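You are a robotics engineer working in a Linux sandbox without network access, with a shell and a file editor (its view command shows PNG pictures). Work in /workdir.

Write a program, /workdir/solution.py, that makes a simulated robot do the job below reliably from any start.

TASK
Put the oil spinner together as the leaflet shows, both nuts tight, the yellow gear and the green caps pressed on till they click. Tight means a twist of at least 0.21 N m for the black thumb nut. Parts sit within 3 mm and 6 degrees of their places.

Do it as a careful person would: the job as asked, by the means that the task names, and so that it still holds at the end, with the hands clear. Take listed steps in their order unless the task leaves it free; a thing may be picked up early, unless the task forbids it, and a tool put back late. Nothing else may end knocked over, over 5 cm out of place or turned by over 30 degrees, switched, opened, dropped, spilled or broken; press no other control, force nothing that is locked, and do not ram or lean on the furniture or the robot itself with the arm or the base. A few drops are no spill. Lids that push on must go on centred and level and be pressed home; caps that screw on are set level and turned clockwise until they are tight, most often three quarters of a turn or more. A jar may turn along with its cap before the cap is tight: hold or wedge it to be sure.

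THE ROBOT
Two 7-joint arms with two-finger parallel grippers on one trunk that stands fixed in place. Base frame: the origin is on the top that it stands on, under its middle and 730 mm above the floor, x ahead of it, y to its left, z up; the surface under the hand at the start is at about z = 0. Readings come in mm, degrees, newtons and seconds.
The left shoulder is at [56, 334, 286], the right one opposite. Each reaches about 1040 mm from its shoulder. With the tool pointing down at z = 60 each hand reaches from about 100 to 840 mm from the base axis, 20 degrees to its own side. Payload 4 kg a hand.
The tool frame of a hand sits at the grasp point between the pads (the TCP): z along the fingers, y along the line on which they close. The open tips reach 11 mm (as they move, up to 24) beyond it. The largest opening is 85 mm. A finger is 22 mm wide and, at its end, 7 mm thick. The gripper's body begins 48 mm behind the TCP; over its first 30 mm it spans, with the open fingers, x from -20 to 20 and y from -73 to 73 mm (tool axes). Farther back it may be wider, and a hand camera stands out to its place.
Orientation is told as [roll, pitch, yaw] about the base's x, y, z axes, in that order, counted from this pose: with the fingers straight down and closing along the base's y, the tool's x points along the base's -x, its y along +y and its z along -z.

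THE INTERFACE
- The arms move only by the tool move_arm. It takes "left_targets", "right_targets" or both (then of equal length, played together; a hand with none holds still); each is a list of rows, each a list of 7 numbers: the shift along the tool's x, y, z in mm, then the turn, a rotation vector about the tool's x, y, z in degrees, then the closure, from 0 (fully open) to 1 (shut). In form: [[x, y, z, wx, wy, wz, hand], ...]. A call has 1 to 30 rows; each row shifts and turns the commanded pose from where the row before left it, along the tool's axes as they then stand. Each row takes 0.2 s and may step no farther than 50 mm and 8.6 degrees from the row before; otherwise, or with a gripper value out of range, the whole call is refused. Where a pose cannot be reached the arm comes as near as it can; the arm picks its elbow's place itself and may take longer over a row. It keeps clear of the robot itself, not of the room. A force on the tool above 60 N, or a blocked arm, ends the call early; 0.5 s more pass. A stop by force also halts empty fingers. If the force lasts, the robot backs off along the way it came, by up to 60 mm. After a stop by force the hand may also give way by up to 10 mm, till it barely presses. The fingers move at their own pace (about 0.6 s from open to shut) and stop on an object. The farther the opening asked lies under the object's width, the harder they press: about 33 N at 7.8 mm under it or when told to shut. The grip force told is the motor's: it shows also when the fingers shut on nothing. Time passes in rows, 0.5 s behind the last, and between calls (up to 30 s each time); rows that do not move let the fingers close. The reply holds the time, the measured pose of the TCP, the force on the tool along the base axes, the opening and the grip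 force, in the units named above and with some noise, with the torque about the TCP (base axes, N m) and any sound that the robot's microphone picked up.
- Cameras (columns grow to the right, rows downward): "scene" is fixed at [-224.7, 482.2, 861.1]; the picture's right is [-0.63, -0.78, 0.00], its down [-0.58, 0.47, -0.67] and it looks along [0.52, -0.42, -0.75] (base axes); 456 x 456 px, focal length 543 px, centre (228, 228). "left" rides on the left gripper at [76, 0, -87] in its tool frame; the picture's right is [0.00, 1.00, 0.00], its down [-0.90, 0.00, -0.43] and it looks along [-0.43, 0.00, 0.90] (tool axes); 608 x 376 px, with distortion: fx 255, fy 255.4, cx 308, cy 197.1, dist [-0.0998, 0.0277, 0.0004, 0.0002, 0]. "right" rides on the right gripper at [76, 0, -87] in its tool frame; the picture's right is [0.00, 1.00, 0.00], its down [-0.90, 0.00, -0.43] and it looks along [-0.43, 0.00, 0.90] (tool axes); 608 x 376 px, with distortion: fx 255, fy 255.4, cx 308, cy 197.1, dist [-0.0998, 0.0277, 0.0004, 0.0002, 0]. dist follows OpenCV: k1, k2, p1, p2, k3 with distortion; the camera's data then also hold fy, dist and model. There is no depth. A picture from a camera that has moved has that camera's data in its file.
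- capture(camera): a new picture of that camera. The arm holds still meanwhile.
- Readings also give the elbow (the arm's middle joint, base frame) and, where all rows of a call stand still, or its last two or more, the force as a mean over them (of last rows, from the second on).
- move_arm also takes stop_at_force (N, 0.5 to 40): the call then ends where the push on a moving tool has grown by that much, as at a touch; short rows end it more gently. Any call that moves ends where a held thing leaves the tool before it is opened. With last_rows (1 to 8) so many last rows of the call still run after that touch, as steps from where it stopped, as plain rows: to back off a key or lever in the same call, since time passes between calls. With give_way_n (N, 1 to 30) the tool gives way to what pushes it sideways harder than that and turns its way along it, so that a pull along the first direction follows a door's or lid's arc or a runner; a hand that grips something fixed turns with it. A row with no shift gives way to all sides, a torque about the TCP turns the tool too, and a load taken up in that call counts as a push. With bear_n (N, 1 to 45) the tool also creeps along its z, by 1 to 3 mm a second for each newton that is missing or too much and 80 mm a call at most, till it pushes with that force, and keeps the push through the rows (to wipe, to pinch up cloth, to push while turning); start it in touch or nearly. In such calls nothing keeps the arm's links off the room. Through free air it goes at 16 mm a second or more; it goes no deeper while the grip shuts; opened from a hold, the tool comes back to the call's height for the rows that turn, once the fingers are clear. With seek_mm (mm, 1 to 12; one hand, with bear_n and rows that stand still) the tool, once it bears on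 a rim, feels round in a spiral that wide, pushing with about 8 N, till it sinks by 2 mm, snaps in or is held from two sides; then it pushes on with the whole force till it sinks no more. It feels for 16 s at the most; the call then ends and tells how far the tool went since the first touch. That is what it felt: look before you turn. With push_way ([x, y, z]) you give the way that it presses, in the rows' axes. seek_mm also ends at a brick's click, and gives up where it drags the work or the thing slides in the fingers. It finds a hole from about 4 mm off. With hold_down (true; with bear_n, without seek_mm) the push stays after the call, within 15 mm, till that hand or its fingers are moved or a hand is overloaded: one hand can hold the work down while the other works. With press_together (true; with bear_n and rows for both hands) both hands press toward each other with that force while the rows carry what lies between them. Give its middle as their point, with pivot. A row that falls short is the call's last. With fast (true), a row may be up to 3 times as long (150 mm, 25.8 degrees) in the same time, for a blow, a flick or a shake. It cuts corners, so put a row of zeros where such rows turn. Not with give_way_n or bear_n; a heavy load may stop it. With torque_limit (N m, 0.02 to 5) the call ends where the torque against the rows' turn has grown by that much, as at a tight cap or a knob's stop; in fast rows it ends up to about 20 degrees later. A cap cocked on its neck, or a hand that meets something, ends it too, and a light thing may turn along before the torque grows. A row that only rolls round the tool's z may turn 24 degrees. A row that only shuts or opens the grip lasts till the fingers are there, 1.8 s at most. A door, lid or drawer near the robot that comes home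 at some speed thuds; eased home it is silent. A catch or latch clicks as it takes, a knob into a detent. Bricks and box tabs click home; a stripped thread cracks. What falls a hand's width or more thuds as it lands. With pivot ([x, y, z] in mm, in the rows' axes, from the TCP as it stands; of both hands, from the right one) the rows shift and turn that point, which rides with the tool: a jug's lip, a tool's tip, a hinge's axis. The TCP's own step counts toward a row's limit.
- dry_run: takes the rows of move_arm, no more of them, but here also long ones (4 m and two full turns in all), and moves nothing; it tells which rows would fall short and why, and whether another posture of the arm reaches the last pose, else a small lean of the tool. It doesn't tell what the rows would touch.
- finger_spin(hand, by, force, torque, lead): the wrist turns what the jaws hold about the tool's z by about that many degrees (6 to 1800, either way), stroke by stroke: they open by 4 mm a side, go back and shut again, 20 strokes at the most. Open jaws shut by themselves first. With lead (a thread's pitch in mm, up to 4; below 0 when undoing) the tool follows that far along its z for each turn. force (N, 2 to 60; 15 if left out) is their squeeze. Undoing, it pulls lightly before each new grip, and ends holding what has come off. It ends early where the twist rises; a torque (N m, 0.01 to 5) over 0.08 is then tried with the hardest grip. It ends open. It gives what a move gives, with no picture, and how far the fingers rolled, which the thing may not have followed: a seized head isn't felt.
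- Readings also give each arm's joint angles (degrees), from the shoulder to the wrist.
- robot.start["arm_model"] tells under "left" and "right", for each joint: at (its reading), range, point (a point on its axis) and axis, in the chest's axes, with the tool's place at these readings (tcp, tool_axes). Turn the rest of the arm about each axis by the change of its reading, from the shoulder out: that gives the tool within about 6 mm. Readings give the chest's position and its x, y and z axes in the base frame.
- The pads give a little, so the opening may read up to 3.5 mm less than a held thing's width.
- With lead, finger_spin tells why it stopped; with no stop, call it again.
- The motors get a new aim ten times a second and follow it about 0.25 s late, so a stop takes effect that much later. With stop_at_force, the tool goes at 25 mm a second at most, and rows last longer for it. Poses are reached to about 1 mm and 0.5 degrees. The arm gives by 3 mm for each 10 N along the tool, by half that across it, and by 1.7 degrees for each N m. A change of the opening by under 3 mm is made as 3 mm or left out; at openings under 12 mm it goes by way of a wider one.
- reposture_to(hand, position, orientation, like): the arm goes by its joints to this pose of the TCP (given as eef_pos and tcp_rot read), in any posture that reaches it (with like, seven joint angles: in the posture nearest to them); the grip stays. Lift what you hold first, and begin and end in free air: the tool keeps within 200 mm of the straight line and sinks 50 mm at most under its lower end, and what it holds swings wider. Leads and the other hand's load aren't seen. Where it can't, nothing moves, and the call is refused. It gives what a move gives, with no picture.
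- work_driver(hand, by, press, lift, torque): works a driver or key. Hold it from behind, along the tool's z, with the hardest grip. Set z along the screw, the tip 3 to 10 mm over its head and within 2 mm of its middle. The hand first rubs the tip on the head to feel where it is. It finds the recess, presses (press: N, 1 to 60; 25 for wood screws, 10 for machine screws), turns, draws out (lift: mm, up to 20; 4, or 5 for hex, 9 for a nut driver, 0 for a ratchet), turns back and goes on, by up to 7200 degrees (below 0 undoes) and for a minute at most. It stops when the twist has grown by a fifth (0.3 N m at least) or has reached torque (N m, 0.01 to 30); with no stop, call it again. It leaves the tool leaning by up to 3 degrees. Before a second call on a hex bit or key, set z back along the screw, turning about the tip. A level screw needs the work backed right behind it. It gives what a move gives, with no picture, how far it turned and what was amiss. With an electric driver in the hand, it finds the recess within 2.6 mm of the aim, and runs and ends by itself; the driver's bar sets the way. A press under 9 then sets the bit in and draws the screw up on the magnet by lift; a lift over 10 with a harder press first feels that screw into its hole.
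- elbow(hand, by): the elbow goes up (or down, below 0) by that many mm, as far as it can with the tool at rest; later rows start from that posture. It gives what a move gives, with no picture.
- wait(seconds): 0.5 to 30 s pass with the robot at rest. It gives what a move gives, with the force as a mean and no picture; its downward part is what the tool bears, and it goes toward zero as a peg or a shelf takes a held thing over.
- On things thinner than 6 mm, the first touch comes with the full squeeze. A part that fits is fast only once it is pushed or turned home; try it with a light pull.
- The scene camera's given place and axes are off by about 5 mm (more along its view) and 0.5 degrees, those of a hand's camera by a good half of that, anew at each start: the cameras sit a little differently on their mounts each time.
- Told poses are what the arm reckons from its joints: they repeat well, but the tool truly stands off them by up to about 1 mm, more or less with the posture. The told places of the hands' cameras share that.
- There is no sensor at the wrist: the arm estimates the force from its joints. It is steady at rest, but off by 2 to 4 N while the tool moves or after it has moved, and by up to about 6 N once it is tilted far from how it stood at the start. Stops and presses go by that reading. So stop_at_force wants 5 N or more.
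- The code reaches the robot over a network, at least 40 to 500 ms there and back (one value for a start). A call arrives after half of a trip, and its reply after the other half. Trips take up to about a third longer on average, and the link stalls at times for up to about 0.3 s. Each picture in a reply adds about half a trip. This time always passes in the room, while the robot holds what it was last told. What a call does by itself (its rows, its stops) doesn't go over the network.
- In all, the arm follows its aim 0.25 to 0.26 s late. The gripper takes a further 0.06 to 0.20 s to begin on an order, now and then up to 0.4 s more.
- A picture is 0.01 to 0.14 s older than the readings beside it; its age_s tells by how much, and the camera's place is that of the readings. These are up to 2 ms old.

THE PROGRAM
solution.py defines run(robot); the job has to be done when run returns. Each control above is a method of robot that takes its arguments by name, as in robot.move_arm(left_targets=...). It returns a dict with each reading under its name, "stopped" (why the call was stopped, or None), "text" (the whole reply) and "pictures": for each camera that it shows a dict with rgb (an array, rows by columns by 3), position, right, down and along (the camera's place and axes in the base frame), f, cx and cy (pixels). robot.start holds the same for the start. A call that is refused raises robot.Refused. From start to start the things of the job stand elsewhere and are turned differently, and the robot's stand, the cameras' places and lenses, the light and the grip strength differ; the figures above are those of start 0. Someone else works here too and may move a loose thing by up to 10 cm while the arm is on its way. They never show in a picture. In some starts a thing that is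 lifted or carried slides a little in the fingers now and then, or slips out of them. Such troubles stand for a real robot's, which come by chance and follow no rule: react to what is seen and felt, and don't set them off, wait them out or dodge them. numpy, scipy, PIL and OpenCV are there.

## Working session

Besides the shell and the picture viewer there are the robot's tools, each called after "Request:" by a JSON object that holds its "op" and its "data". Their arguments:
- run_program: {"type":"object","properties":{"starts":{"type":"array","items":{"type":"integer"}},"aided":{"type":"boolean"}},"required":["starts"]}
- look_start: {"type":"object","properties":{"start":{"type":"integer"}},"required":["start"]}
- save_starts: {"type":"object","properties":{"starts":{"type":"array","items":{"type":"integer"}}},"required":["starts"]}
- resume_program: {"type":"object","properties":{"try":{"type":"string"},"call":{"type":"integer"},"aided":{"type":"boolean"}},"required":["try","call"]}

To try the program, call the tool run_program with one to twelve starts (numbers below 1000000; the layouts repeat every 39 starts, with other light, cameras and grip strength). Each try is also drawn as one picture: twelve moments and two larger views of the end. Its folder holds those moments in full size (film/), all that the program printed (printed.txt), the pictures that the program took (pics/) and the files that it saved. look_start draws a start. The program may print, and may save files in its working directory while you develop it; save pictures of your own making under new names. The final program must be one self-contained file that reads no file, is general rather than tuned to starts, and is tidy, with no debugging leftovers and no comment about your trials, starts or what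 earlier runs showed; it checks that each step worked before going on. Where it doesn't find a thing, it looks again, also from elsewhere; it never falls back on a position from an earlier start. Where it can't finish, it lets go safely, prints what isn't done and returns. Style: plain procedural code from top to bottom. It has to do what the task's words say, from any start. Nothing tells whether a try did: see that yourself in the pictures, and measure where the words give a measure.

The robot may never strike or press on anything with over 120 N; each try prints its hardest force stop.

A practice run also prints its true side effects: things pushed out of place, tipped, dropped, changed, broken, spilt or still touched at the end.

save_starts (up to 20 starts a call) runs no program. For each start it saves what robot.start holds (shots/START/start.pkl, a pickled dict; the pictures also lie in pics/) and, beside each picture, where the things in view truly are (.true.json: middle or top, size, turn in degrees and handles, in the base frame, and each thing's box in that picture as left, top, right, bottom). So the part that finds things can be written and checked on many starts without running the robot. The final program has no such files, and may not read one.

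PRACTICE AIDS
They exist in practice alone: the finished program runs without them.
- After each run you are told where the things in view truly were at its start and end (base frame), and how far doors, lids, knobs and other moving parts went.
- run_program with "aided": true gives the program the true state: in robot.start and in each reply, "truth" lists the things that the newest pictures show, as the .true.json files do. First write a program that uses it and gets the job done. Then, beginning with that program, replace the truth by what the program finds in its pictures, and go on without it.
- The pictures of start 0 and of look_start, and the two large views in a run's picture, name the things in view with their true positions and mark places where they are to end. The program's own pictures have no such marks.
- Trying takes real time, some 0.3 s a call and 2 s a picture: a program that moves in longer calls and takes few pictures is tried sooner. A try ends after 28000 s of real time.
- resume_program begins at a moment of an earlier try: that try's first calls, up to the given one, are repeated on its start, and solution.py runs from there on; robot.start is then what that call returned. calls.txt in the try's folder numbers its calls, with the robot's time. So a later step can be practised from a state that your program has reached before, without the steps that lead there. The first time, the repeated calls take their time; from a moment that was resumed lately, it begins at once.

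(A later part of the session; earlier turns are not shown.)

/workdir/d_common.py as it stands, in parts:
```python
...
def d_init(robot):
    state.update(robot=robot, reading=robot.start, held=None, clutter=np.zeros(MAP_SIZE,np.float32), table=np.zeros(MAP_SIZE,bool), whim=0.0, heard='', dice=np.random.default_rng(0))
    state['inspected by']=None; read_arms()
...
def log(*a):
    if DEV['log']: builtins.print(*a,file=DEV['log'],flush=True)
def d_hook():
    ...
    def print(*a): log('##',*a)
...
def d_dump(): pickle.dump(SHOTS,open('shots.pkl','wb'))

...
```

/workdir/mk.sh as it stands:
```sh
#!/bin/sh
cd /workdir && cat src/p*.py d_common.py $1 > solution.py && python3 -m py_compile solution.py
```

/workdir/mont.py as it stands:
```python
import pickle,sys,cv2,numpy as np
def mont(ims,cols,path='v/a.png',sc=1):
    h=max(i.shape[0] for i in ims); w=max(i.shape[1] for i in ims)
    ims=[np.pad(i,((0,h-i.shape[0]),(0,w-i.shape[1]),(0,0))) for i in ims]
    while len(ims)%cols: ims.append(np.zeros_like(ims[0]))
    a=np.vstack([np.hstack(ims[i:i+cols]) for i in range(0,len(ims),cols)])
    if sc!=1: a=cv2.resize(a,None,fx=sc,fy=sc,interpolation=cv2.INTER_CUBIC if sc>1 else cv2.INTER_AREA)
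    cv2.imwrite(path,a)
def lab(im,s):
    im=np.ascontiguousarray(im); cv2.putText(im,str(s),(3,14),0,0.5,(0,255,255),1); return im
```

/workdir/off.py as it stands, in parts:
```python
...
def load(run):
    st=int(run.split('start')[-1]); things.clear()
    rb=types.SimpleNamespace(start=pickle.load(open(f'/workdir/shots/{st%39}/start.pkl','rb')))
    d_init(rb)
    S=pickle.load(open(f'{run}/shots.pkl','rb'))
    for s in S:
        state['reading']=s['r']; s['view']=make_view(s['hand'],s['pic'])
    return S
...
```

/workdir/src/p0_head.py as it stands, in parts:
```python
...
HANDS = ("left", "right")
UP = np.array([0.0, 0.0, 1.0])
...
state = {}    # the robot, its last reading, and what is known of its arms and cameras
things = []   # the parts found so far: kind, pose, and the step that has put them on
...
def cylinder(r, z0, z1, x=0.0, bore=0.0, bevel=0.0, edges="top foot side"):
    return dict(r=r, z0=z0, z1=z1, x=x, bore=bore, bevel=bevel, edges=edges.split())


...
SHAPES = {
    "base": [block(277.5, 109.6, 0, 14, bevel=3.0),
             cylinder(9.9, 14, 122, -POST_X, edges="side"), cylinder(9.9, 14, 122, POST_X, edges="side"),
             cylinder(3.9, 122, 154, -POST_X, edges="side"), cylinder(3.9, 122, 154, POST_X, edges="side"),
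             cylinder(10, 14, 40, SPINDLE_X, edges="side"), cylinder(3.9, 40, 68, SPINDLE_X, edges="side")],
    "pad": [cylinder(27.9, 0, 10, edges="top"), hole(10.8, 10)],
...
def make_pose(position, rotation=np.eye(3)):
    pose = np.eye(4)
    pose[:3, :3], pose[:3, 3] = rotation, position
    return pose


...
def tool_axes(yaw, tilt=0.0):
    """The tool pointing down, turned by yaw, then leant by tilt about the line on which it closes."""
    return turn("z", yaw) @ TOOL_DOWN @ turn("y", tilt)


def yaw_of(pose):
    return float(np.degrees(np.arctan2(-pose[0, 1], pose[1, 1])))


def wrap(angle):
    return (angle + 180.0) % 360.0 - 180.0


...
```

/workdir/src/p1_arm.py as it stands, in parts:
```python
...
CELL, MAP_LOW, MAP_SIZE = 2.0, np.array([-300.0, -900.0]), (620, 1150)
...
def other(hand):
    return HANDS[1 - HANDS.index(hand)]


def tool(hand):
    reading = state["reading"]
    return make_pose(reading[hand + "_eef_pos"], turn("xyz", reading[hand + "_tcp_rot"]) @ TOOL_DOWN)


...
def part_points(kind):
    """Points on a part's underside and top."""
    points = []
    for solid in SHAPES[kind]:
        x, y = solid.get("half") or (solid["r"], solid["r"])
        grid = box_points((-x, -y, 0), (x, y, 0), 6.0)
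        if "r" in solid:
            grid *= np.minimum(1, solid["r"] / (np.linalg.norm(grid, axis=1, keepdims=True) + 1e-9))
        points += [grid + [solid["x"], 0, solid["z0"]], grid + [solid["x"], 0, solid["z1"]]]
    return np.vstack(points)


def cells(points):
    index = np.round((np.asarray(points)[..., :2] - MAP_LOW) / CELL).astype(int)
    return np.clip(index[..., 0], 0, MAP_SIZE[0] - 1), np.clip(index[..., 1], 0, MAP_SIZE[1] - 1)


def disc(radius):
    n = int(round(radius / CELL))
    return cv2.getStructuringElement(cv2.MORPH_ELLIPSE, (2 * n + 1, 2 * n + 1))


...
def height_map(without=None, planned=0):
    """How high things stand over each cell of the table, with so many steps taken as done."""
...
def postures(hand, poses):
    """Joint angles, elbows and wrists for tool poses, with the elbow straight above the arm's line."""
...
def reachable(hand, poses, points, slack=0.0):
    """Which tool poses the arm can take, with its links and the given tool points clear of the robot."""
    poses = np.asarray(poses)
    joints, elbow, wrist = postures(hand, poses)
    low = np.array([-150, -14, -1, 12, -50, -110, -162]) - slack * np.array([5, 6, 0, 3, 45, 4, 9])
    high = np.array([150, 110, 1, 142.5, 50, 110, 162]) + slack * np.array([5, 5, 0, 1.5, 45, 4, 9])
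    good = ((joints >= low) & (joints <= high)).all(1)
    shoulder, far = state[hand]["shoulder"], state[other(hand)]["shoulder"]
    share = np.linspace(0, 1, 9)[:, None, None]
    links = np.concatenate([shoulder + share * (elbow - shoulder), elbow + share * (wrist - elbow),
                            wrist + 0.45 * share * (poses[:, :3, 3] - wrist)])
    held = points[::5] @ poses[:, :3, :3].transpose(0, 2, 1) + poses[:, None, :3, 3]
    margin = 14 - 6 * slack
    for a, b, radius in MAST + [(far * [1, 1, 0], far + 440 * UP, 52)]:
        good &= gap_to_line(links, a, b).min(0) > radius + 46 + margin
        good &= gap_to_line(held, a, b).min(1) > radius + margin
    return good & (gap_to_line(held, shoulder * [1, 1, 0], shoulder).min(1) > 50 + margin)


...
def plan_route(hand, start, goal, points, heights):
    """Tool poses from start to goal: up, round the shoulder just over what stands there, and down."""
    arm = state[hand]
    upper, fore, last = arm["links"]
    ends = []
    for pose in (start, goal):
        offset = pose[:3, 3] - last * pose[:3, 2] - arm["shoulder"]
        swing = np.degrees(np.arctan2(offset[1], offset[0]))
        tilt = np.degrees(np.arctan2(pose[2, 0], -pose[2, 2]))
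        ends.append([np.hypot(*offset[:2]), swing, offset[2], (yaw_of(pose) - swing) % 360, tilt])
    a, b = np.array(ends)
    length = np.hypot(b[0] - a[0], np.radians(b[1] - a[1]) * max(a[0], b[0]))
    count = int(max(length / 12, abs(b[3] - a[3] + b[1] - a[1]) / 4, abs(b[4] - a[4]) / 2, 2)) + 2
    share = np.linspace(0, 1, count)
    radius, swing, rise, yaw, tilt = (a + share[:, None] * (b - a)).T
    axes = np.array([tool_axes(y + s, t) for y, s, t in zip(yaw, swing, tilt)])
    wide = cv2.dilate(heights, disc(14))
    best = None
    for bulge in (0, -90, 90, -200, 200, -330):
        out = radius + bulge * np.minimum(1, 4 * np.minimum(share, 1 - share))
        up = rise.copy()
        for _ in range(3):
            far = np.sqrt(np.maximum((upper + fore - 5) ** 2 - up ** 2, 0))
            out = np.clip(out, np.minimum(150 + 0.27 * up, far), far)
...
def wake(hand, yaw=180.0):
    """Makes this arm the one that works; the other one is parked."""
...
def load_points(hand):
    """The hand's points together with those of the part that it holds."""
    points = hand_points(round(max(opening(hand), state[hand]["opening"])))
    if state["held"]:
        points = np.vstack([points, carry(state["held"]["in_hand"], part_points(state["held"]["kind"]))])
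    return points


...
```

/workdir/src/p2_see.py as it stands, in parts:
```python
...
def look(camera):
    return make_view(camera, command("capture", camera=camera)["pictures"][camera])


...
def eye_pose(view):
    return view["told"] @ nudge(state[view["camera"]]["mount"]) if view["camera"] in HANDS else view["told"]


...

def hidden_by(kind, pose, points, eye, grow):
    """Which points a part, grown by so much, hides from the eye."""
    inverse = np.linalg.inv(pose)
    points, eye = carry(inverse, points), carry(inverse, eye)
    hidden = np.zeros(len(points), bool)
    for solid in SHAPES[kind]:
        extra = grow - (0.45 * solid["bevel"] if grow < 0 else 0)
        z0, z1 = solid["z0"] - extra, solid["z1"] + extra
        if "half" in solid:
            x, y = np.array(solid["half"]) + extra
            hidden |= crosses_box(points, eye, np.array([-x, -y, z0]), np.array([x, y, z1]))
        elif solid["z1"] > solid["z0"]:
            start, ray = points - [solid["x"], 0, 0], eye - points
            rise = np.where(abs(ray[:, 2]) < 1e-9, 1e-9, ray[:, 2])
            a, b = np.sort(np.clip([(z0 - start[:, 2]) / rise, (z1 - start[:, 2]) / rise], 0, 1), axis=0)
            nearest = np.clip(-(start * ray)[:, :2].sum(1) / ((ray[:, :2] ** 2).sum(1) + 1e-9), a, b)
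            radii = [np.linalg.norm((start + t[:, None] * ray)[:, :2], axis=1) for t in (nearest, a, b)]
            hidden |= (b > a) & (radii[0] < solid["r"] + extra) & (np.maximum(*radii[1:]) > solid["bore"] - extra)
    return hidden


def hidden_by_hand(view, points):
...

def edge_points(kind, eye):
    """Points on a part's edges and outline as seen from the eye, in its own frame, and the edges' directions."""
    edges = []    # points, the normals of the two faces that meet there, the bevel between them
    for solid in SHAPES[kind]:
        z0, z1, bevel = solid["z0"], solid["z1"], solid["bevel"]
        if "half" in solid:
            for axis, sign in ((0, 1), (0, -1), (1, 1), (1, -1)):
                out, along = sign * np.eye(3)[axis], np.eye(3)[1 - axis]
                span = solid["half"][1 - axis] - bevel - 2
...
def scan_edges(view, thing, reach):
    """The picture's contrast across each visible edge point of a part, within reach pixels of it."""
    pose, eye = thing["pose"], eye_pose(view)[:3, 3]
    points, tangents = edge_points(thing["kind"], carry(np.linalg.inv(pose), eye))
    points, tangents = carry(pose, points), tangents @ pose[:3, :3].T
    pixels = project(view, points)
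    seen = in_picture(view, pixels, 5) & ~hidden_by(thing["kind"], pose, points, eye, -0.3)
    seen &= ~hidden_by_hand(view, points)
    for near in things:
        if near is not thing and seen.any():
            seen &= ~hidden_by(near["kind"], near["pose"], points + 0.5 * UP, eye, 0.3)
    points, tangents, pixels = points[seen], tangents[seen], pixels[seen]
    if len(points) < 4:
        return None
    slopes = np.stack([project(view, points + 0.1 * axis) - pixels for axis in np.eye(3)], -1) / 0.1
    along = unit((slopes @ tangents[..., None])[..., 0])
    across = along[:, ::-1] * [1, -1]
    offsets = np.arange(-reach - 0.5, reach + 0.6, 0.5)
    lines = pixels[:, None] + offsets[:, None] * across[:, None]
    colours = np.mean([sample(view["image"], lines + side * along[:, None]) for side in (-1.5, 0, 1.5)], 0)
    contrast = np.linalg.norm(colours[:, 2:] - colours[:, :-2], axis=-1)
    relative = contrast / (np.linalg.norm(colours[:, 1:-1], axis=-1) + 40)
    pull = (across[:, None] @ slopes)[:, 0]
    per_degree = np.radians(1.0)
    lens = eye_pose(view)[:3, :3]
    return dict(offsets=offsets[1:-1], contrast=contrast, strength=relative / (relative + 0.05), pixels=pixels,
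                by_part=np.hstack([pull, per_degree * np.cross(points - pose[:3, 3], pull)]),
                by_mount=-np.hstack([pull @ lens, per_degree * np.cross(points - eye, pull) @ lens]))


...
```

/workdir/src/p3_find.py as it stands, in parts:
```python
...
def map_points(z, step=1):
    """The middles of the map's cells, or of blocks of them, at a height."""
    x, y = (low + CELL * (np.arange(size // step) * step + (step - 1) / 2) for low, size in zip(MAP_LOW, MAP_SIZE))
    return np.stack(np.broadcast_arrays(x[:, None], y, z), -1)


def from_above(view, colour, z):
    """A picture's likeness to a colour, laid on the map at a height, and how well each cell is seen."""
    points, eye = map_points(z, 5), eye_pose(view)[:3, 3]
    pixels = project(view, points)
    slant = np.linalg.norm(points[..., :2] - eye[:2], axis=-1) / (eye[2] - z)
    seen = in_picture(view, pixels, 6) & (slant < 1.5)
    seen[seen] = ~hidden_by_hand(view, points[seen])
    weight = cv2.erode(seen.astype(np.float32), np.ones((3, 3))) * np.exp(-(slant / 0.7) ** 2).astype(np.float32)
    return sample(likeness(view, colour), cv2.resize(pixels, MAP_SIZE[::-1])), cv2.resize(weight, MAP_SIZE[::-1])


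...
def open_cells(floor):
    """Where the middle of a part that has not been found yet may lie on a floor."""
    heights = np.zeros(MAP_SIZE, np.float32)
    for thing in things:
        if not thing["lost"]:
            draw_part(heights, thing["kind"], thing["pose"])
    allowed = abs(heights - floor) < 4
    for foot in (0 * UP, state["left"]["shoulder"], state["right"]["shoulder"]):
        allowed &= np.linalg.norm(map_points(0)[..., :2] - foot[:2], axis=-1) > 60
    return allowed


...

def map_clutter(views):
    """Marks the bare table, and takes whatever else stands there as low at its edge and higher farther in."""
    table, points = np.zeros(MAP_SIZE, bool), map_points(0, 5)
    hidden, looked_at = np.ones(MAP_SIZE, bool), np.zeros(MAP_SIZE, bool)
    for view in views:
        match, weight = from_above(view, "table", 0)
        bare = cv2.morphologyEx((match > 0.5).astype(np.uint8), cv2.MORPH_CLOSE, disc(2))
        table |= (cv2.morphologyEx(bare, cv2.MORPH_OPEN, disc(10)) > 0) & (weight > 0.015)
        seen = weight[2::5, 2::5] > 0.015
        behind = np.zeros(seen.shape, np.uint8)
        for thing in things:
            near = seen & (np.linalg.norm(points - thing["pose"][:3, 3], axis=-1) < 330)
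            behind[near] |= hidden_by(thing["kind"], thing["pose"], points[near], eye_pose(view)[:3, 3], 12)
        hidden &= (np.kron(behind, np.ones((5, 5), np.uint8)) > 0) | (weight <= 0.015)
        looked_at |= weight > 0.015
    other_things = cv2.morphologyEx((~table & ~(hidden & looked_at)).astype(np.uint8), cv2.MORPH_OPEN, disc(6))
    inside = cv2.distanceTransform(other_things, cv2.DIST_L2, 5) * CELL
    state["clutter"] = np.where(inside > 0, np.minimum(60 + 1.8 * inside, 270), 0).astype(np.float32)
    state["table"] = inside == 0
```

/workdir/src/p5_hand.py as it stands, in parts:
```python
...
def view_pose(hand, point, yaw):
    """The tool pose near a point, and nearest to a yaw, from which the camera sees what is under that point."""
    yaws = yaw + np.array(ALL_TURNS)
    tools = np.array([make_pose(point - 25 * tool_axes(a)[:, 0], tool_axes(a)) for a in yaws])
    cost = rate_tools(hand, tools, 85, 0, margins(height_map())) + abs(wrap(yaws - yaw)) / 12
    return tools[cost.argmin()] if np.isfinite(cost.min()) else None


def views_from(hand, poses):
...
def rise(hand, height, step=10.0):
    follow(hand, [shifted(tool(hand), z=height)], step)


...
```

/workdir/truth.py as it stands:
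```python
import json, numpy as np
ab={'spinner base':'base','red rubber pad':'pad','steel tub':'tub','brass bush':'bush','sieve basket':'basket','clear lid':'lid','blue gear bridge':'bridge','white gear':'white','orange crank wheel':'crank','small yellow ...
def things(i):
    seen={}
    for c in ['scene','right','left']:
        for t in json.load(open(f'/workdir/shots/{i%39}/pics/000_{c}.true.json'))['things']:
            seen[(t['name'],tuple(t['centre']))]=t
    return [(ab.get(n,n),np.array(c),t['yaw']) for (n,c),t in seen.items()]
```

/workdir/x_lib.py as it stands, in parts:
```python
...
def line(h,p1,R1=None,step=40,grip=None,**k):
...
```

```bash
cd /workdir; grep -h -A3 "lower/slide_on" runs/018_start0/log.txt | grep -A6 -B1 "press_on" | cut -c1-200 | head -40; grep -h "HOME \(cap\|yellow\|nut\)" runs/018_*/log.txt; grep -h "press_on" runs/018_start[24]/log.txt | cut -c1-170
```

```text
416 t993 lower/slide_on r [311.3, 52.5, 164.1] F [0.6, -0.4, 2.5] op 22.4 26.9 z=136.1 ['stopped in row 18 (right hand): FORCE']
417 t997 lower/press_on r [311.6, 52.9, 159.9] F [-1.6, -3.8, 23.1] op 22.4 26.9 z=131.9 ['heard: snap']
418 t998 set_fingers/let_go r [311.2, 52.5, 159.7] F [-0.5, 0.1, 1.7] op 34.3 0.1 z=131.7 
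   INSPECT right [([311.8, 23.5], -88.36, 0.63), ([312.0, 23.7], -88.78, 0.67)]
--
453 t1044 lower/slide_on r [311.8, 21.7, 158.8] F [-0.6, 0.3, 3.3] op 34.3 27.4 z=133.9 ['stopped in row 26 (right hand): FORCE']
454 t1045 set_fingers/let_go r [311.8, 21.7, 158.7] F [-0.4, 0.5, 2.7] op 46.5 0.0 z=133.8 
   INSPECT right [([311.7, 24.7], -88.49, 0.63), ([311.7, 23.9], -88.82, 0.65)]
--
546 t1188 lower/slide_on r [311.5, 22.3, 176.3] F [-1.2, -0.5, 1.4] op 15.2 25.5 z=147.5 ['stopped in row 16 (right hand): FORCE']
547 t1192 lower/press_on r [312.4, 23.2, 171.3] F [-4.7, -3.9, 23.0] op 15.5 24.2 z=142.5 ['heard: snap']
548 t1194 set_fingers/let_go r [312.3, 23.2, 171.2] F [-1.9, 0.4, 1.7] op 28.4 0.0 z=142.4 
   INSPECT right [([311.7, 24.5], -88.42, 0.62), ([311.9, 23.7], -88.84, 0.65)]
--
577 t1232 lower/slide_on r [312.9, -28.4, 177.0] F [0.1, 2.9, 3.6] op 15.2 27.3 z=147.5 ['stopped in row 17 (right hand): FORCE']
578 t1236 lower/press_on r [312.7, -27.8, 171.6] F [-3.8, -3.2, 23.5] op 15.5 26.7 z=142.1 ['heard: snap']
579 t1237 set_fingers/let_go r [312.7, -27.9, 171.6] F [0.6, 1.5, 1.5] op 28.4 0.1 z=142.1 
   INSPECT right [([311.3, 24.9], -88.48, 0.65), ([311.4, 23.8], -88.8, 0.69)]
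   HOME nut True 0.58 [0.2 0.  0.2] [(134.0, 0), (0.0, 0)]
   HOME nut True 0.63 [-0.1 -0.8  1. ] [(134.0, 0), (134.0, 0)]
   HOME yellow True 0.61 [-0.8 -0.1  1. ] [(135.0, 0)]
   HOME cap True 0.79 [ 0.1 -0.   0.4] [(147.0, 0), (0.0, 0)]
   HOME cap True 0.71 [ 0.1 -0.2 -0.1] [(147.0, 0), (147.0, 0)]
   HOME nut True 0.58 [0.2 0.  0.4] [(134.0, 0), (0.0, 0)]
   HOME nut True 0.62 [-0.7  0.6 -1. ] [(134.0, 0), (0.0, 0)]
   HOME nut True 0.61 [-1.2 -1.5  0.2] [(134.0, 0), (134.0, 0)]
   HOME yellow True 0.54 [-0.4  0.6  0.4] [(135.0, 0)]
   HOME cap True 0.8 [0.  0.2 0.2] [(147.0, 0), (0.0, 0)]
   HOME cap True 0.76 [0.  0.1 0.4] [(147.0, 0), (147.0, 0)]
   HOME nut True 0.5 [ 0.4 -0.1 -0.2] [(134.0, 0), (0.0, 0)]
   HOME nut True 0.59 [ 0.3 -0.8  0.9] [(134.0, 0), (134.0, 0)]
   HOME yellow True 0.61 [0.2 0.2 0.9] [(135.0, 0)]
   HOME cap True 0.59 [ 0.2  0.2 -0.3] [(147.0, 0), (0.0, 0)]
   HOME cap True 0.57 [ 0.  -0.5 -0.5] [(147.0, 0), (147.0, 0)]
486 t1129 slide_on/press_on l [301.0, 95.5, 163.4] F [0.9, 0.1, -0.2] op 21.6 16.5 z=135.6 ['the left tool went since the first touch: [-3.0, 2.4, -13.9]', 'stopped in ro
487 t1133 lower/press_on l [302.7, 93.7, 158.5] F [-2.6, 1.2, 25.8] op 21.6 16.2 z=130.7 ['heard: snap']
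608 t1324 lower/press_on r [301.6, 64.6, 173.0] F [-3.9, -5.5, 17.0] op 15.2 17.2 z=144.0 ['heard: snap']
645 t1378 lower/press_on r [302.2, 15.0, 170.1] F [-1.6, -2.4, 18.1] op 16.1 17.3 z=140.8 ['heard: snap']
429 t1082 lower/press_on r [301.6, 162.8, 163.0] F [-4.3, -7.3, 25.2] op 21.6 43.6 z=134.7 ['heard: snap']
552 t1278 lower/press_on l [302.8, 130.6, 171.8] F [-6.4, 2.6, 29.6] op 15.5 34.8 z=143.2 ['heard: snap']
584 t1330 lower/press_on l [303.9, 82.1, 172.2] F [-4.1, 3.1, 25.1] op 16.0 33.3 z=142.7 ['heard: snap']
```

```bash
cd /workdir; cp -r src src_old1; python3 - <<'E'
import re
def sub(f,a,b,n=1):
    s=open(f).read(); assert s.count(a)>=1,(f,a); open(f,'w').write(s.replace(a,b) if n==0 else s.replace(a,b,n))
p1,p2,p3,p4,p5=['src/'+x for x in('p1_arm.py','p2_see.py','p3_find.py','p4_plan.py','p5_hand.py')]
# roll limits and low carrying
sub(p1,"slack * np.array([5, 6, 0, 3, 45, 4, 9])","slack * np.array([5, 6, 0, 3, 45, 4, 20])")
sub(p1,"slack * np.array([5, 5, 0, 1.5, 45, 4, 9])","slack * np.array([5, 5, 0, 1.5, 45, 4, 20])")
sub(p1,"""    a, b = np.array(ends)
""","""    a, b = np.array(ends)
    rolled = 180 + arm["sense"] * state["reading"][hand + "_joint angles"][6]
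    a[3] = rolled + wrap(a[3] - rolled)
""")
sub(p1,"""    axes = np.array([tool_axes(y + s, t)""","""    if state["held"]:
        rise[1:-1] = rise.min()
    axes = np.array([tool_axes(y + s, t)""")
# occlusion by solids
sub(p2,'''def hidden_by(kind, pose, points, eye, grow):
    """Which points a part, grown by so much, hides from the eye."""''','''def hidden_by(solids, pose, points, eye, grow):
    """Which points some solids, grown by so much, hide from the eye."""''')
sub(p2,"""    for solid in SHAPES[kind]:
        extra""","""    for solid in solids:
        extra""")
sub(p2,'~hidden_by(thing["kind"], pose,','~hidden_by(SHAPES[thing["kind"]], pose,')
sub(p2,'''        if near is not thing and seen.any():
            seen &= ~hidden_by(near["kind"],''','''        if near is not thing and not near["lost"] and seen.any():
            seen &= ~hidden_by(SHAPES[near["kind"]],''')
sub(p2,'''def edge_points(''','''def robot_feet():
    return [0 * UP] + [state[hand]["shoulder"] * [1, 1, 0] for hand in HANDS]


def hidden_by_robot(view, points):
    hidden = hidden_by_hand(view, points)
    for foot, height in zip(robot_feet(), (150, 330, 330)):
        hidden |= hidden_by([cylinder(50, 0, height)], make_pose(foot), points, eye_pose(view)[:3, 3], 0)
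    return hidden


def edge_points(''')
sub(p3,"seen[seen] = ~hidden_by_hand(view, points[seen])","seen[seen] = ~hidden_by_robot(view, points[seen])")
sub(p3,'''    for foot in (0 * UP, state["left"]["shoulder"], state["right"]["shoulder"]):''','''    for foot in robot_feet():''')
s=open(p3).read()
s=s[:s.index('def map_clutter')]+'''def map_clutter(views):
    """Marks the bare table. Anything else is taken as low at its edge, higher farther in, and then as a wall."""
    table, points = np.zeros(MAP_SIZE, bool), map_points(0, 5)
    hidden, looked_at = np.ones(MAP_SIZE, bool), np.zeros(MAP_SIZE, bool)
    for view in views:
        if "bare" not in view:
            match, view["weight"] = from_above(view, "table", 0)
            bare = cv2.morphologyEx((match > 0.5).astype(np.uint8), cv2.MORPH_CLOSE, disc(2))
            view["bare"] = (cv2.morphologyEx(bare, cv2.MORPH_OPEN, disc(10)) > 0) & (view["weight"] > 0.015)
        table |= view["bare"]
        seen = view["weight"] > 0.015
        behind = np.zeros(points.shape[:2], np.uint8)
        for thing in things:
            near = seen[2::5, 2::5] & (np.linalg.norm(points - thing["pose"][:3, 3], axis=-1) < 330)
            behind[near] |= hidden_by(SHAPES[thing["kind"]], thing["pose"], points[near], eye_pose(view)[:3, 3], 12)
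        hidden &= (np.kron(behind, np.ones((5, 5), np.uint8)) > 0) | ~seen
        looked_at |= seen
    other_things = cv2.morphologyEx((~table & ~(hidden & looked_at)).astype(np.uint8), cv2.MORPH_OPEN, disc(6))
    inside = cv2.distanceTransform(other_things, cv2.DIST_L2, 5) * CELL
    state["clutter"] = np.select([inside > 125, inside > 0], [900, np.minimum(60 + 1.8 * inside, 270)]).astype(np.float32)
    state["table"] = inside == 0
'''
open(p3,'w').write(s)
E
cat > src/p6_run.py <<'E'


# ---------------------------------------------------------------- looking for the parts

SURVEY_HEIGHT = 305.0


def explore(hand, views):
    """Looks down on all of the table on this hand's side, working outward from what is known of it."""
    places = map_points(0)[..., :2]
    own, far = (np.linalg.norm(places - state[name]["shoulder"][:2], axis=-1) for name in (hand, other(hand)))
    untried = (own > 190) & (own < 700)
    wake(hand)
    views.append(look(hand))
    while True:
        map_clutter(views)
        near_table = cv2.blur(state["table"].astype(np.float32), (51, 51)) > 0.02
        need = near_table & (own < np.minimum(far, 860)) & (np.max([view["weight"] for view in views], 0) < 0.55)
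        gain = cv2.blur(need.astype(np.float32), (101, 101)) * (state["table"] & untried)
        if gain.max() < 0.15:
            return
        gain /= 1 + np.linalg.norm(places - tool(hand)[:2, 3], axis=-1) / 400
        place = places[np.unravel_index(gain.argmax(), MAP_SIZE)]
        untried &= np.linalg.norm(places - place, axis=-1) > 110
        pose = view_pose(hand, np.append(place, SURVEY_HEIGHT), yaw_of(tool(hand)))
        if pose is not None and plan_route(hand, tool(hand), pose, load_points(hand), height_map()):
            views += views_from(hand, [pose])
E
cat > x3.py <<'E'
def run(robot):
    d_init(robot); d_hook()
    try:
        V=[]
        for h in HANDS: explore(h,V); log(h,len(V),state['reading']['t'])
    except Exception as e:
        import traceback; log('CRASH',traceback.format_exc()[-700:])
    finally:
        d_dump()
E
./mk.sh x3.py
python3 - <<'E'
exec(open('/workdir/off.py').read())
S=load('runs/008_start0')
for h in HANDS:
    P=make_pose(state[h]['shoulder']*[1,1,0]+[400,0,200],tool_axes(100)); print(h,state[h]['sense'],postures(h,P[None])[0], 180+state[h]['sense']*postures(h,P[None])[0][0,6])
E
```

```text
left -1.0 [[ -0.    19.14   0.   104.43   0.    56.43  80.  ]] 99.99999999999999
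right 1.0 [[  0.    19.13   0.   104.41  -0.    56.46 -80.  ]] 99.99999999999999
```

Request:
{"op": "run_program", "data": {"starts": [12,28,6,5], "aided": true}}

```text
start 12: the program ran to its end; ended at 21 s after 11 calls; force stops 1, the hardest at 64 N; side effects: none; picture: runs/020_start12/film.png
truly, at the start (base frame, mm): spinner base middle [159.0, 666.0, 77.0], turned 134.0 degrees; red rubber pad middle [187.0, 411.0, 5.0], turned -65.0 degrees; steel tub middle [257.0, 998.0, 37.0], turned -9.0 degrees; brass bush middle [214.0, 333.0, 5.0], turned -74.0 degrees; sieve basket middle [416.0, 846.0, 50.0], turned -90.0 degrees; clear lid middle [482.0, 299.0, 13.0], turned 178.0 degrees; blue gear bridge middle [424.0, 599.0, 19.0], turned -78.0 degrees; white gear middle [230.0, 278.0, 6.0], turned 108.0 degrees; orange crank wheel middle [336.0, 311.0, 23.0], turned 1.0 degrees; small yellow gear middle [274.0, 386.0, 12.0], turned 106.0 degrees; black thumb nut middle [563.0, 879.0, 8.0], turned -90.0 degrees; black thumb nut middle [325.0, 481.0, 8.0], turned -59.0 degrees; green axle cap middle [448.0, 417.0, 9.0], turned 34.0 degrees; green axle cap middle [510.0, 821.0, 9.0], turned 23.0 degrees; pink fried cracker middle [346.0, 120.0, 38.0], turned -90.0 degrees; yellow fried cracker middle [290.0, 120.0, 38.0], turned -90.0 degrees
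truly, at the end (base frame, mm): spinner base middle [159.0, 666.0, 77.0], turned 134.0 degrees; red rubber pad middle [187.0, 411.0, 5.0], turned -65.0 degrees; steel tub middle [257.0, 998.0, 37.0], turned -9.0 degrees; brass bush middle [214.0, 333.0, 5.0], turned -74.0 degrees; sieve basket middle [416.0, 846.0, 50.0], turned -90.0 degrees; clear lid middle [482.0, 299.0, 13.0], turned 178.0 degrees; blue gear bridge middle [424.0, 599.0, 19.0], turned -78.0 degrees; white gear middle [230.0, 278.0, 6.0], turned 108.0 degrees; orange crank wheel middle [336.0, 311.0, 23.0], turned 1.0 degrees; small yellow gear middle [274.0, 386.0, 12.0], turned 106.0 degrees; black thumb nut middle [563.0, 879.0, 8.0], turned -90.0 degrees; black thumb nut middle [325.0, 481.0, 8.0], turned -59.0 degrees; green axle cap middle [448.0, 417.0, 9.0], turned 34.0 degrees; green axle cap middle [510.0, 821.0, 9.0], turned 23.0 degrees; long cream divider middle [508.0, 120.0, 27.0], turned -90.0 degrees; long cream divider middle [470.0, 120.0, 27.0], turned -90.0 degrees

start 28: the program ran to its end; ended at 18 s after 11 calls; force stops 0; side effects: none; picture: runs/020_start28/film.png
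truly, at the start (base frame, mm): spinner base middle [206.0, -99.0, 77.0], turned -94.0 degrees; red rubber pad middle [-29.0, -260.0, 5.0], turned -72.0 degrees; steel tub middle [70.0, 178.0, 37.0], turned 109.0 degrees; brass bush middle [78.0, -80.0, 5.0], turned 3.0 degrees; sieve basket middle [258.0, 173.0, 50.0], turned -163.0 degrees; clear lid middle [279.0, -358.0, 13.0], turned -146.0 degrees; blue gear bridge middle [305.0, -89.0, 19.0], turned -90.0 degrees; white gear middle [-8.0, -148.0, 6.0], turned 137.0 degrees; orange crank wheel middle [19.0, -437.0, 23.0], turned -67.0 degrees; small yellow gear middle [354.0, -119.0, 12.0], turned 98.0 degrees; black thumb nut middle [391.0, 111.0, 8.0], turned -101.0 degrees; black thumb nut middle [368.0, 2.0, 8.0], turned -21.0 degrees; green axle cap middle [350.0, -179.0, 9.0], turned 29.0 degrees; green axle cap middle [97.0, -158.0, 9.0], turned 45.0 degrees; leaflet middle [534.0, -90.0, 133.0], turned -90.0 degrees; long cream divider middle [408.0, -580.0, 27.0], turned -90.0 degrees
truly, at the end (base frame, mm): spinner base middle [206.0, -99.0, 77.0], turned -94.0 degrees; red rubber pad middle [-29.0, -260.0, 5.0], turned -72.0 degrees; steel tub middle [70.0, 178.0, 37.0], turned 109.0 degrees; brass bush middle [78.0, -80.0, 5.0], turned 3.0 degrees; sieve basket middle [258.0, 173.0, 50.0], turned -163.0 degrees; clear lid middle [279.0, -358.0, 13.0], turned -146.0 degrees; blue gear bridge middle [305.0, -89.0, 19.0], turned -90.0 degrees; white gear middle [-8.0, -148.0, 6.0], turned 137.0 degrees; orange crank wheel middle [19.0, -437.0, 23.0], turned -67.0 degrees; black thumb nut middle [391.0, 111.0, 8.0], turned -101.0 degrees; black thumb nut middle [368.0, 2.0, 8.0], turned -21.0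 degrees; green axle cap middle [97.0, -158.0, 9.0], turned 45.0 degrees; leaflet middle [534.0, -90.0, 133.0], turned -90.0 degrees

start 6: the program ran to its end; ended at 17 s after 10 calls; force stops 1, the hardest at 60 N; side effects: none; picture: runs/020_start6/film.png
truly, at the start (base frame, mm): spinner base middle [216.0, -23.0, 77.0], turned 176.0 degrees; red rubber pad middle [130.0, -149.0, 5.0], turned 76.0 degrees; steel tub middle [252.0, 310.0, 37.0], turned -14.0 degrees; brass bush middle [224.0, -125.0, 5.0], turned -68.0 degrees; sieve basket middle [490.0, 206.0, 50.0], turned 92.0 degrees; clear lid middle [418.0, -339.0, 13.0], turned -81.0 degrees; blue gear bridge middle [418.0, -28.0, 19.0], turned -88.0 degrees; white gear middle [160.0, -437.0, 6.0], turned 115.0 degrees; orange crank wheel middle [235.0, -350.0, 23.0], turned -122.0 degrees; small yellow gear middle [303.0, -195.0, 12.0], turned 2.0 degrees; black thumb nut middle [217.0, 127.0, 8.0], turned 119.0 degrees; black thumb nut middle [483.0, 19.0, 8.0], turned 11.0 degrees; green axle cap middle [402.0, 213.0, 9.0], turned -124.0 degrees; green axle cap middle [353.0, -160.0, 9.0], turned -71.0 degrees; leaflet middle [634.0, -90.0, 133.0], turned -90.0 degrees
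truly, at the end (base frame, mm): spinner base middle [216.0, -23.0, 77.0], turned 176.0 degrees; red rubber pad middle [130.0, -149.0, 5.0], turned 76.0 degrees; steel tub middle [252.0, 310.0, 37.0], turned -14.0 degrees; brass bush middle [224.0, -125.0, 5.0], turned -68.0 degrees; sieve basket middle [490.0, 206.0, 50.0], turned 92.0 degrees; clear lid middle [418.0, -339.0, 13.0], turned -81.0 degrees; blue gear bridge middle [418.0, -28.0, 19.0], turned -88.0 degrees; white gear middle [160.0, -437.0, 6.0], turned 115.0 degrees; orange crank wheel middle [235.0, -350.0, 23.0], turned -122.0 degrees; small yellow gear middle [303.0, -195.0, 12.0], turned 2.0 degrees; black thumb nut middle [217.0, 127.0, 8.0], turned 119.0 degrees; black thumb nut middle [483.0, 19.0, 8.0], turned 11.0 degrees; green axle cap middle [402.0, 213.0, 9.0], turned -124.0 degrees; green axle cap middle [353.0, -160.0, 9.0], turned -71.0 degrees

start 5: the program ran to its end; ended at 214 s after 118 calls; force stops 0; side effects: none; picture: runs/020_start5/film.png
truly, at the start (base frame, mm): spinner base middle [298.0, 309.0, 77.0], turned -84.0 degrees; red rubber pad middle [21.0, 182.0, 5.0], turned -81.0 degrees; steel tub middle [171.0, 597.0, 37.0], turned 103.0 degrees; brass bush middle [194.0, -2.0, 5.0], turned 176.0 degrees; sieve basket middle [338.0, 573.0, 50.0], turned -179.0 degrees; clear lid middle [490.0, 31.0, 13.0], turned -4.0 degrees; blue gear bridge middle [405.0, 311.0, 19.0], turned -90.0 degrees; white gear middle [160.0, 241.0, 6.0], turned -141.0 degrees; orange crank wheel middle [229.0, -88.0, 23.0], turned -81.0 degrees; small yellow gear middle [251.0, 8.0, 12.0], turned -124.0 degrees; black thumb nut middle [152.0, 371.0, 8.0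], turned 162.0 degrees; black thumb nut middle [460.0, 339.0, 8.0], turned 58.0 degrees; green axle cap middle [178.0, 460.0, 9.0], turned -133.0 degrees; green axle cap middle [382.0, 125.0, 9.0], turned 173.0 degrees; leaflet middle [609.0, 369.0, 133.0], turned -89.0 degrees; short brown divider middle [432.0, -180.0, 27.0], turned -90.0 degrees
truly, at the end (base frame, mm): spinner base middle [298.0, 309.0, 77.0], turned -84.0 degrees; red rubber pad middle [21.0, 182.0, 5.0], turned -81.0 degrees; steel tub middle [171.0, 597.0, 37.0], turned 103.0 degrees; brass bush middle [194.0, -2.0, 5.0], turned 176.0 degrees; sieve basket middle [338.0, 573.0, 50.0], turned -179.0 degrees; clear lid middle [490.0, 31.0, 13.0], turned -4.0 degrees; blue gear bridge middle [405.0, 311.0, 19.0], turned -90.0 degrees; white gear middle [160.0, 241.0, 6.0], turned -141.0 degrees; orange crank wheel middle [229.0, -88.0, 23.0], turned -81.0 degrees; small yellow gear middle [251.0, 8.0, 12.0], turned -124.0 degrees; black thumb nut middle [152.0, 371.0, 8.0], turned 162.0 degrees; black thumb nut middle [460.0, 339.0, 8.0], turned 58.0 degrees; green axle cap middle [178.0, 460.0, 9.0], turned -133.0 degrees; green axle cap middle [382.0, 125.0, 9.0], turned 173.0 degrees; black fried cracker middle [234.0, -180.0, 38.0], turned -90.0 degrees
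```

```bash
cd /workdir; for s in 12 28 6 5; do echo == $s; tail -12 runs/020_start$s/log.txt | cut -c1-250; done
cat > vw.py <<'E'
exec(open('off.py').read())
ims=[]
for run in sys.argv[1:]:
    S=load('runs/'+run); V=[s['view'] for s in S]; things.clear(); map_clutter(V)
    H=state['clutter']; im=cv2.applyColorMap(np.clip(H*0.9,0,255).astype(np.uint8),cv2.COLORMAP_JET); im[H==0]=255; im[H>800]=90
    for v in V:
        i,j=cells(v['tool'][:3,3]); a,b=cells(eye_pose(v)[:3,3]); cv2.circle(im,(int(j),int(i)),6,(0,0,0),-1); cv2.line(im,(int(j),int(i)),(int(b),int(a)),(0,0,0),2)
    ims.append(im[::-1,::-1][80:,:])
mont(ims,2,sc=0.6)
E
python3 vw.py 020_start12 020_start28 020_start6 020_start5
```

```text
== 12
    views += views_from(hand, [pose])
             ~~~~~~~~~~^^^^^^^^^^^^^^
  File "solution.py", line 1084, in views_from
    travel(hand, pose)
    ~~~~~~^^^^^^^^^^^^
  File "solution.py", line 515, in travel
    follow(hand, route, 30.0 if state["held"] else 45.0)
    ~~~~~~^^^^^^^^^^^^^^^^^^^^^^^^^^^^^^^^^^^^^^^^^^^^^^
  File "solution.py", line 437, in follow
    raise Trouble(f"the {hand} hand did not arrive ({reply['stopped'] or 'out of reach'})")
<run_path>.Trouble: the left hand did not arrive (stopped in row 1 (left hand): the force on the tool passed its limit at 64 N (the readings are from after the stop); the commanded pose is now the measured one)

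== 28
    views += views_from(hand, [pose])
             ~~~~~~~~~~^^^^^^^^^^^^^^
  File "solution.py", line 1084, in views_from
    travel(hand, pose)
    ~~~~~~^^^^^^^^^^^^
  File "solution.py", line 515, in travel
    follow(hand, route, 30.0 if state["held"] else 45.0)
    ~~~~~~^^^^^^^^^^^^^^^^^^^^^^^^^^^^^^^^^^^^^^^^^^^^^^
  File "solution.py", line 437, in follow
    raise Trouble(f"the {hand} hand did not arrive ({reply['stopped'] or 'out of reach'})")
<run_path>.Trouble: the left hand did not arrive (stopped in row 1 (left hand): the arm was blocked (hand on something outside); the commanded pose is now the measured one)

== 6
    views += views_from(hand, [pose])
             ~~~~~~~~~~^^^^^^^^^^^^^^
  File "solution.py", line 1084, in views_from
    travel(hand, pose)
    ~~~~~~^^^^^^^^^^^^
  File "solution.py", line 515, in travel
    follow(hand, route, 30.0 if state["held"] else 45.0)
    ~~~~~~^^^^^^^^^^^^^^^^^^^^^^^^^^^^^^^^^^^^^^^^^^^^^^
  File "solution.py", line 437, in follow
    raise Trouble(f"the {hand} hand did not arrive ({reply['stopped'] or 'out of reach'})")
<run_path>.Trouble: the left hand did not arrive (stopped in row 1 (left hand): the force on the tool passed its limit at 60 N (the readings are from after the stop); the commanded pose is now the measured one)

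== 5
left 12 91.2
right 29 214.2
```

View /workdir/v/a.png

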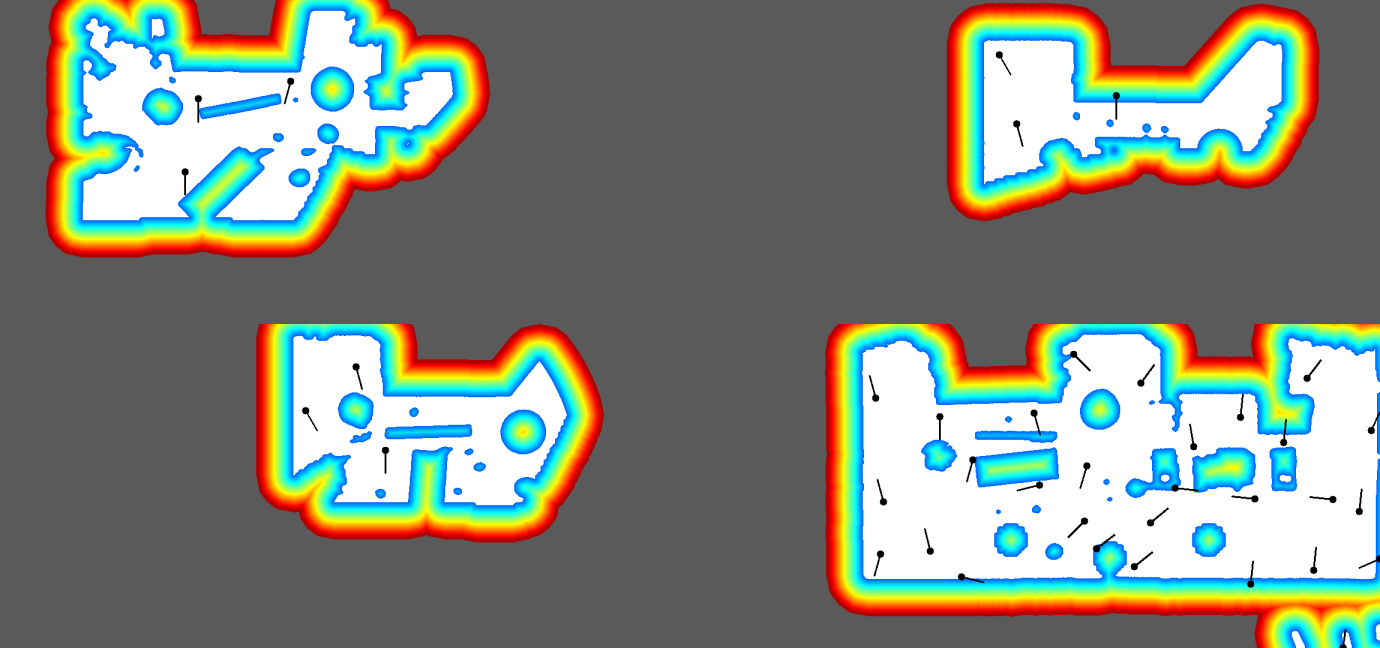

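```bash
cd /workdir; for s in 12 28 6; do echo == $s; head -4 runs/020_start$s/log.txt | cut -c1-250; python3 - <<E
import pickle
for s in pickle.load(open('runs/020_start$s/shots.pkl','rb')): print(s['n'],s['r']['left_eef_pos'],s['r']['left_tcp_rot'],s['r']['left_elbow'])
E
done
```

```text
== 12
11 t21 follow/travel l [701.5, 256.8, 342.8] F [-27.2, -7.0, 7.0] op 83.2 0.0  ['stops so far: 1, the hardest at 64 N', 'stopped in row 1 (left hand): the force on the tool passed its limit at 64 N (the readings are from after the stop); the commande
CRASH on.py", line 1378, in explore
    views += views_from(hand, [pose])
             ~~~~~~~~~~^^^^^^^^^^^^^^
3 [206.7, 781.3, 274.9] [0.0, 0.0, 0.0] [156.1, 482.1, 666.1]
6 [449.3, 738.2, 305.5] [0.0, 0.0, 0.0] [264.0, 484.0, 619.9]
9 [508.0, 430.0, 304.3] [0.1, -0.1, -14.9] [213.2, 338.8, 678.1]
== 28
11 t18 follow/travel l [591.1, 188.0, 325.3] F [-2.5, 0.5, 1.3] op 85.2 0.0  ['stops so far: 1', 'stopped in row 1 (left hand): the arm was blocked (hand on something outside); the commanded pose is now the measured one']
CRASH            ~~~~~~~^^^^^
  File "solution.py", line 1378, in explore
    views += views_from(hand, [pose])
2 [459.3, -22.9, 359.5] [-0.1, 0.0, 0.0] [275.0, 230.0, 633.1]
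5 [365.6, 310.2, 305.4] [0.0, 0.0, 15.0] [66.1, 338.9, 706.9]
9 [596.9, 368.5, 304.1] [-0.1, -0.7, 29.9] [280.9, 344.9, 644.0]
== 6
10 t17 follow/travel l [696.7, 376.4, 315.0] F [-37.5, 18.9, -16.4] op 85.3 0.1  ['stops so far: 1, the hardest at 60 N', 'stopped in row 1 (left hand): the force on the tool passed its limit at 60 N (the readings are from after the stop); the comman
CRASH on.py", line 1378, in explore
    views += views_from(hand, [pose])
             ~~~~~~~~~~^^^^^^^^^^^^^^
2 [358.8, 114.0, 354.6] [0.0, 0.0, 0.1] [122.8, 317.9, 702.0]
5 [636.1, 212.0, 305.6] [0.0, -0.1, 15.0] [336.9, 309.0, 602.0]
8 [489.6, 380.4, 305.1] [0.0, 0.2, 30.2] [185.0, 370.0, 685.9]
```

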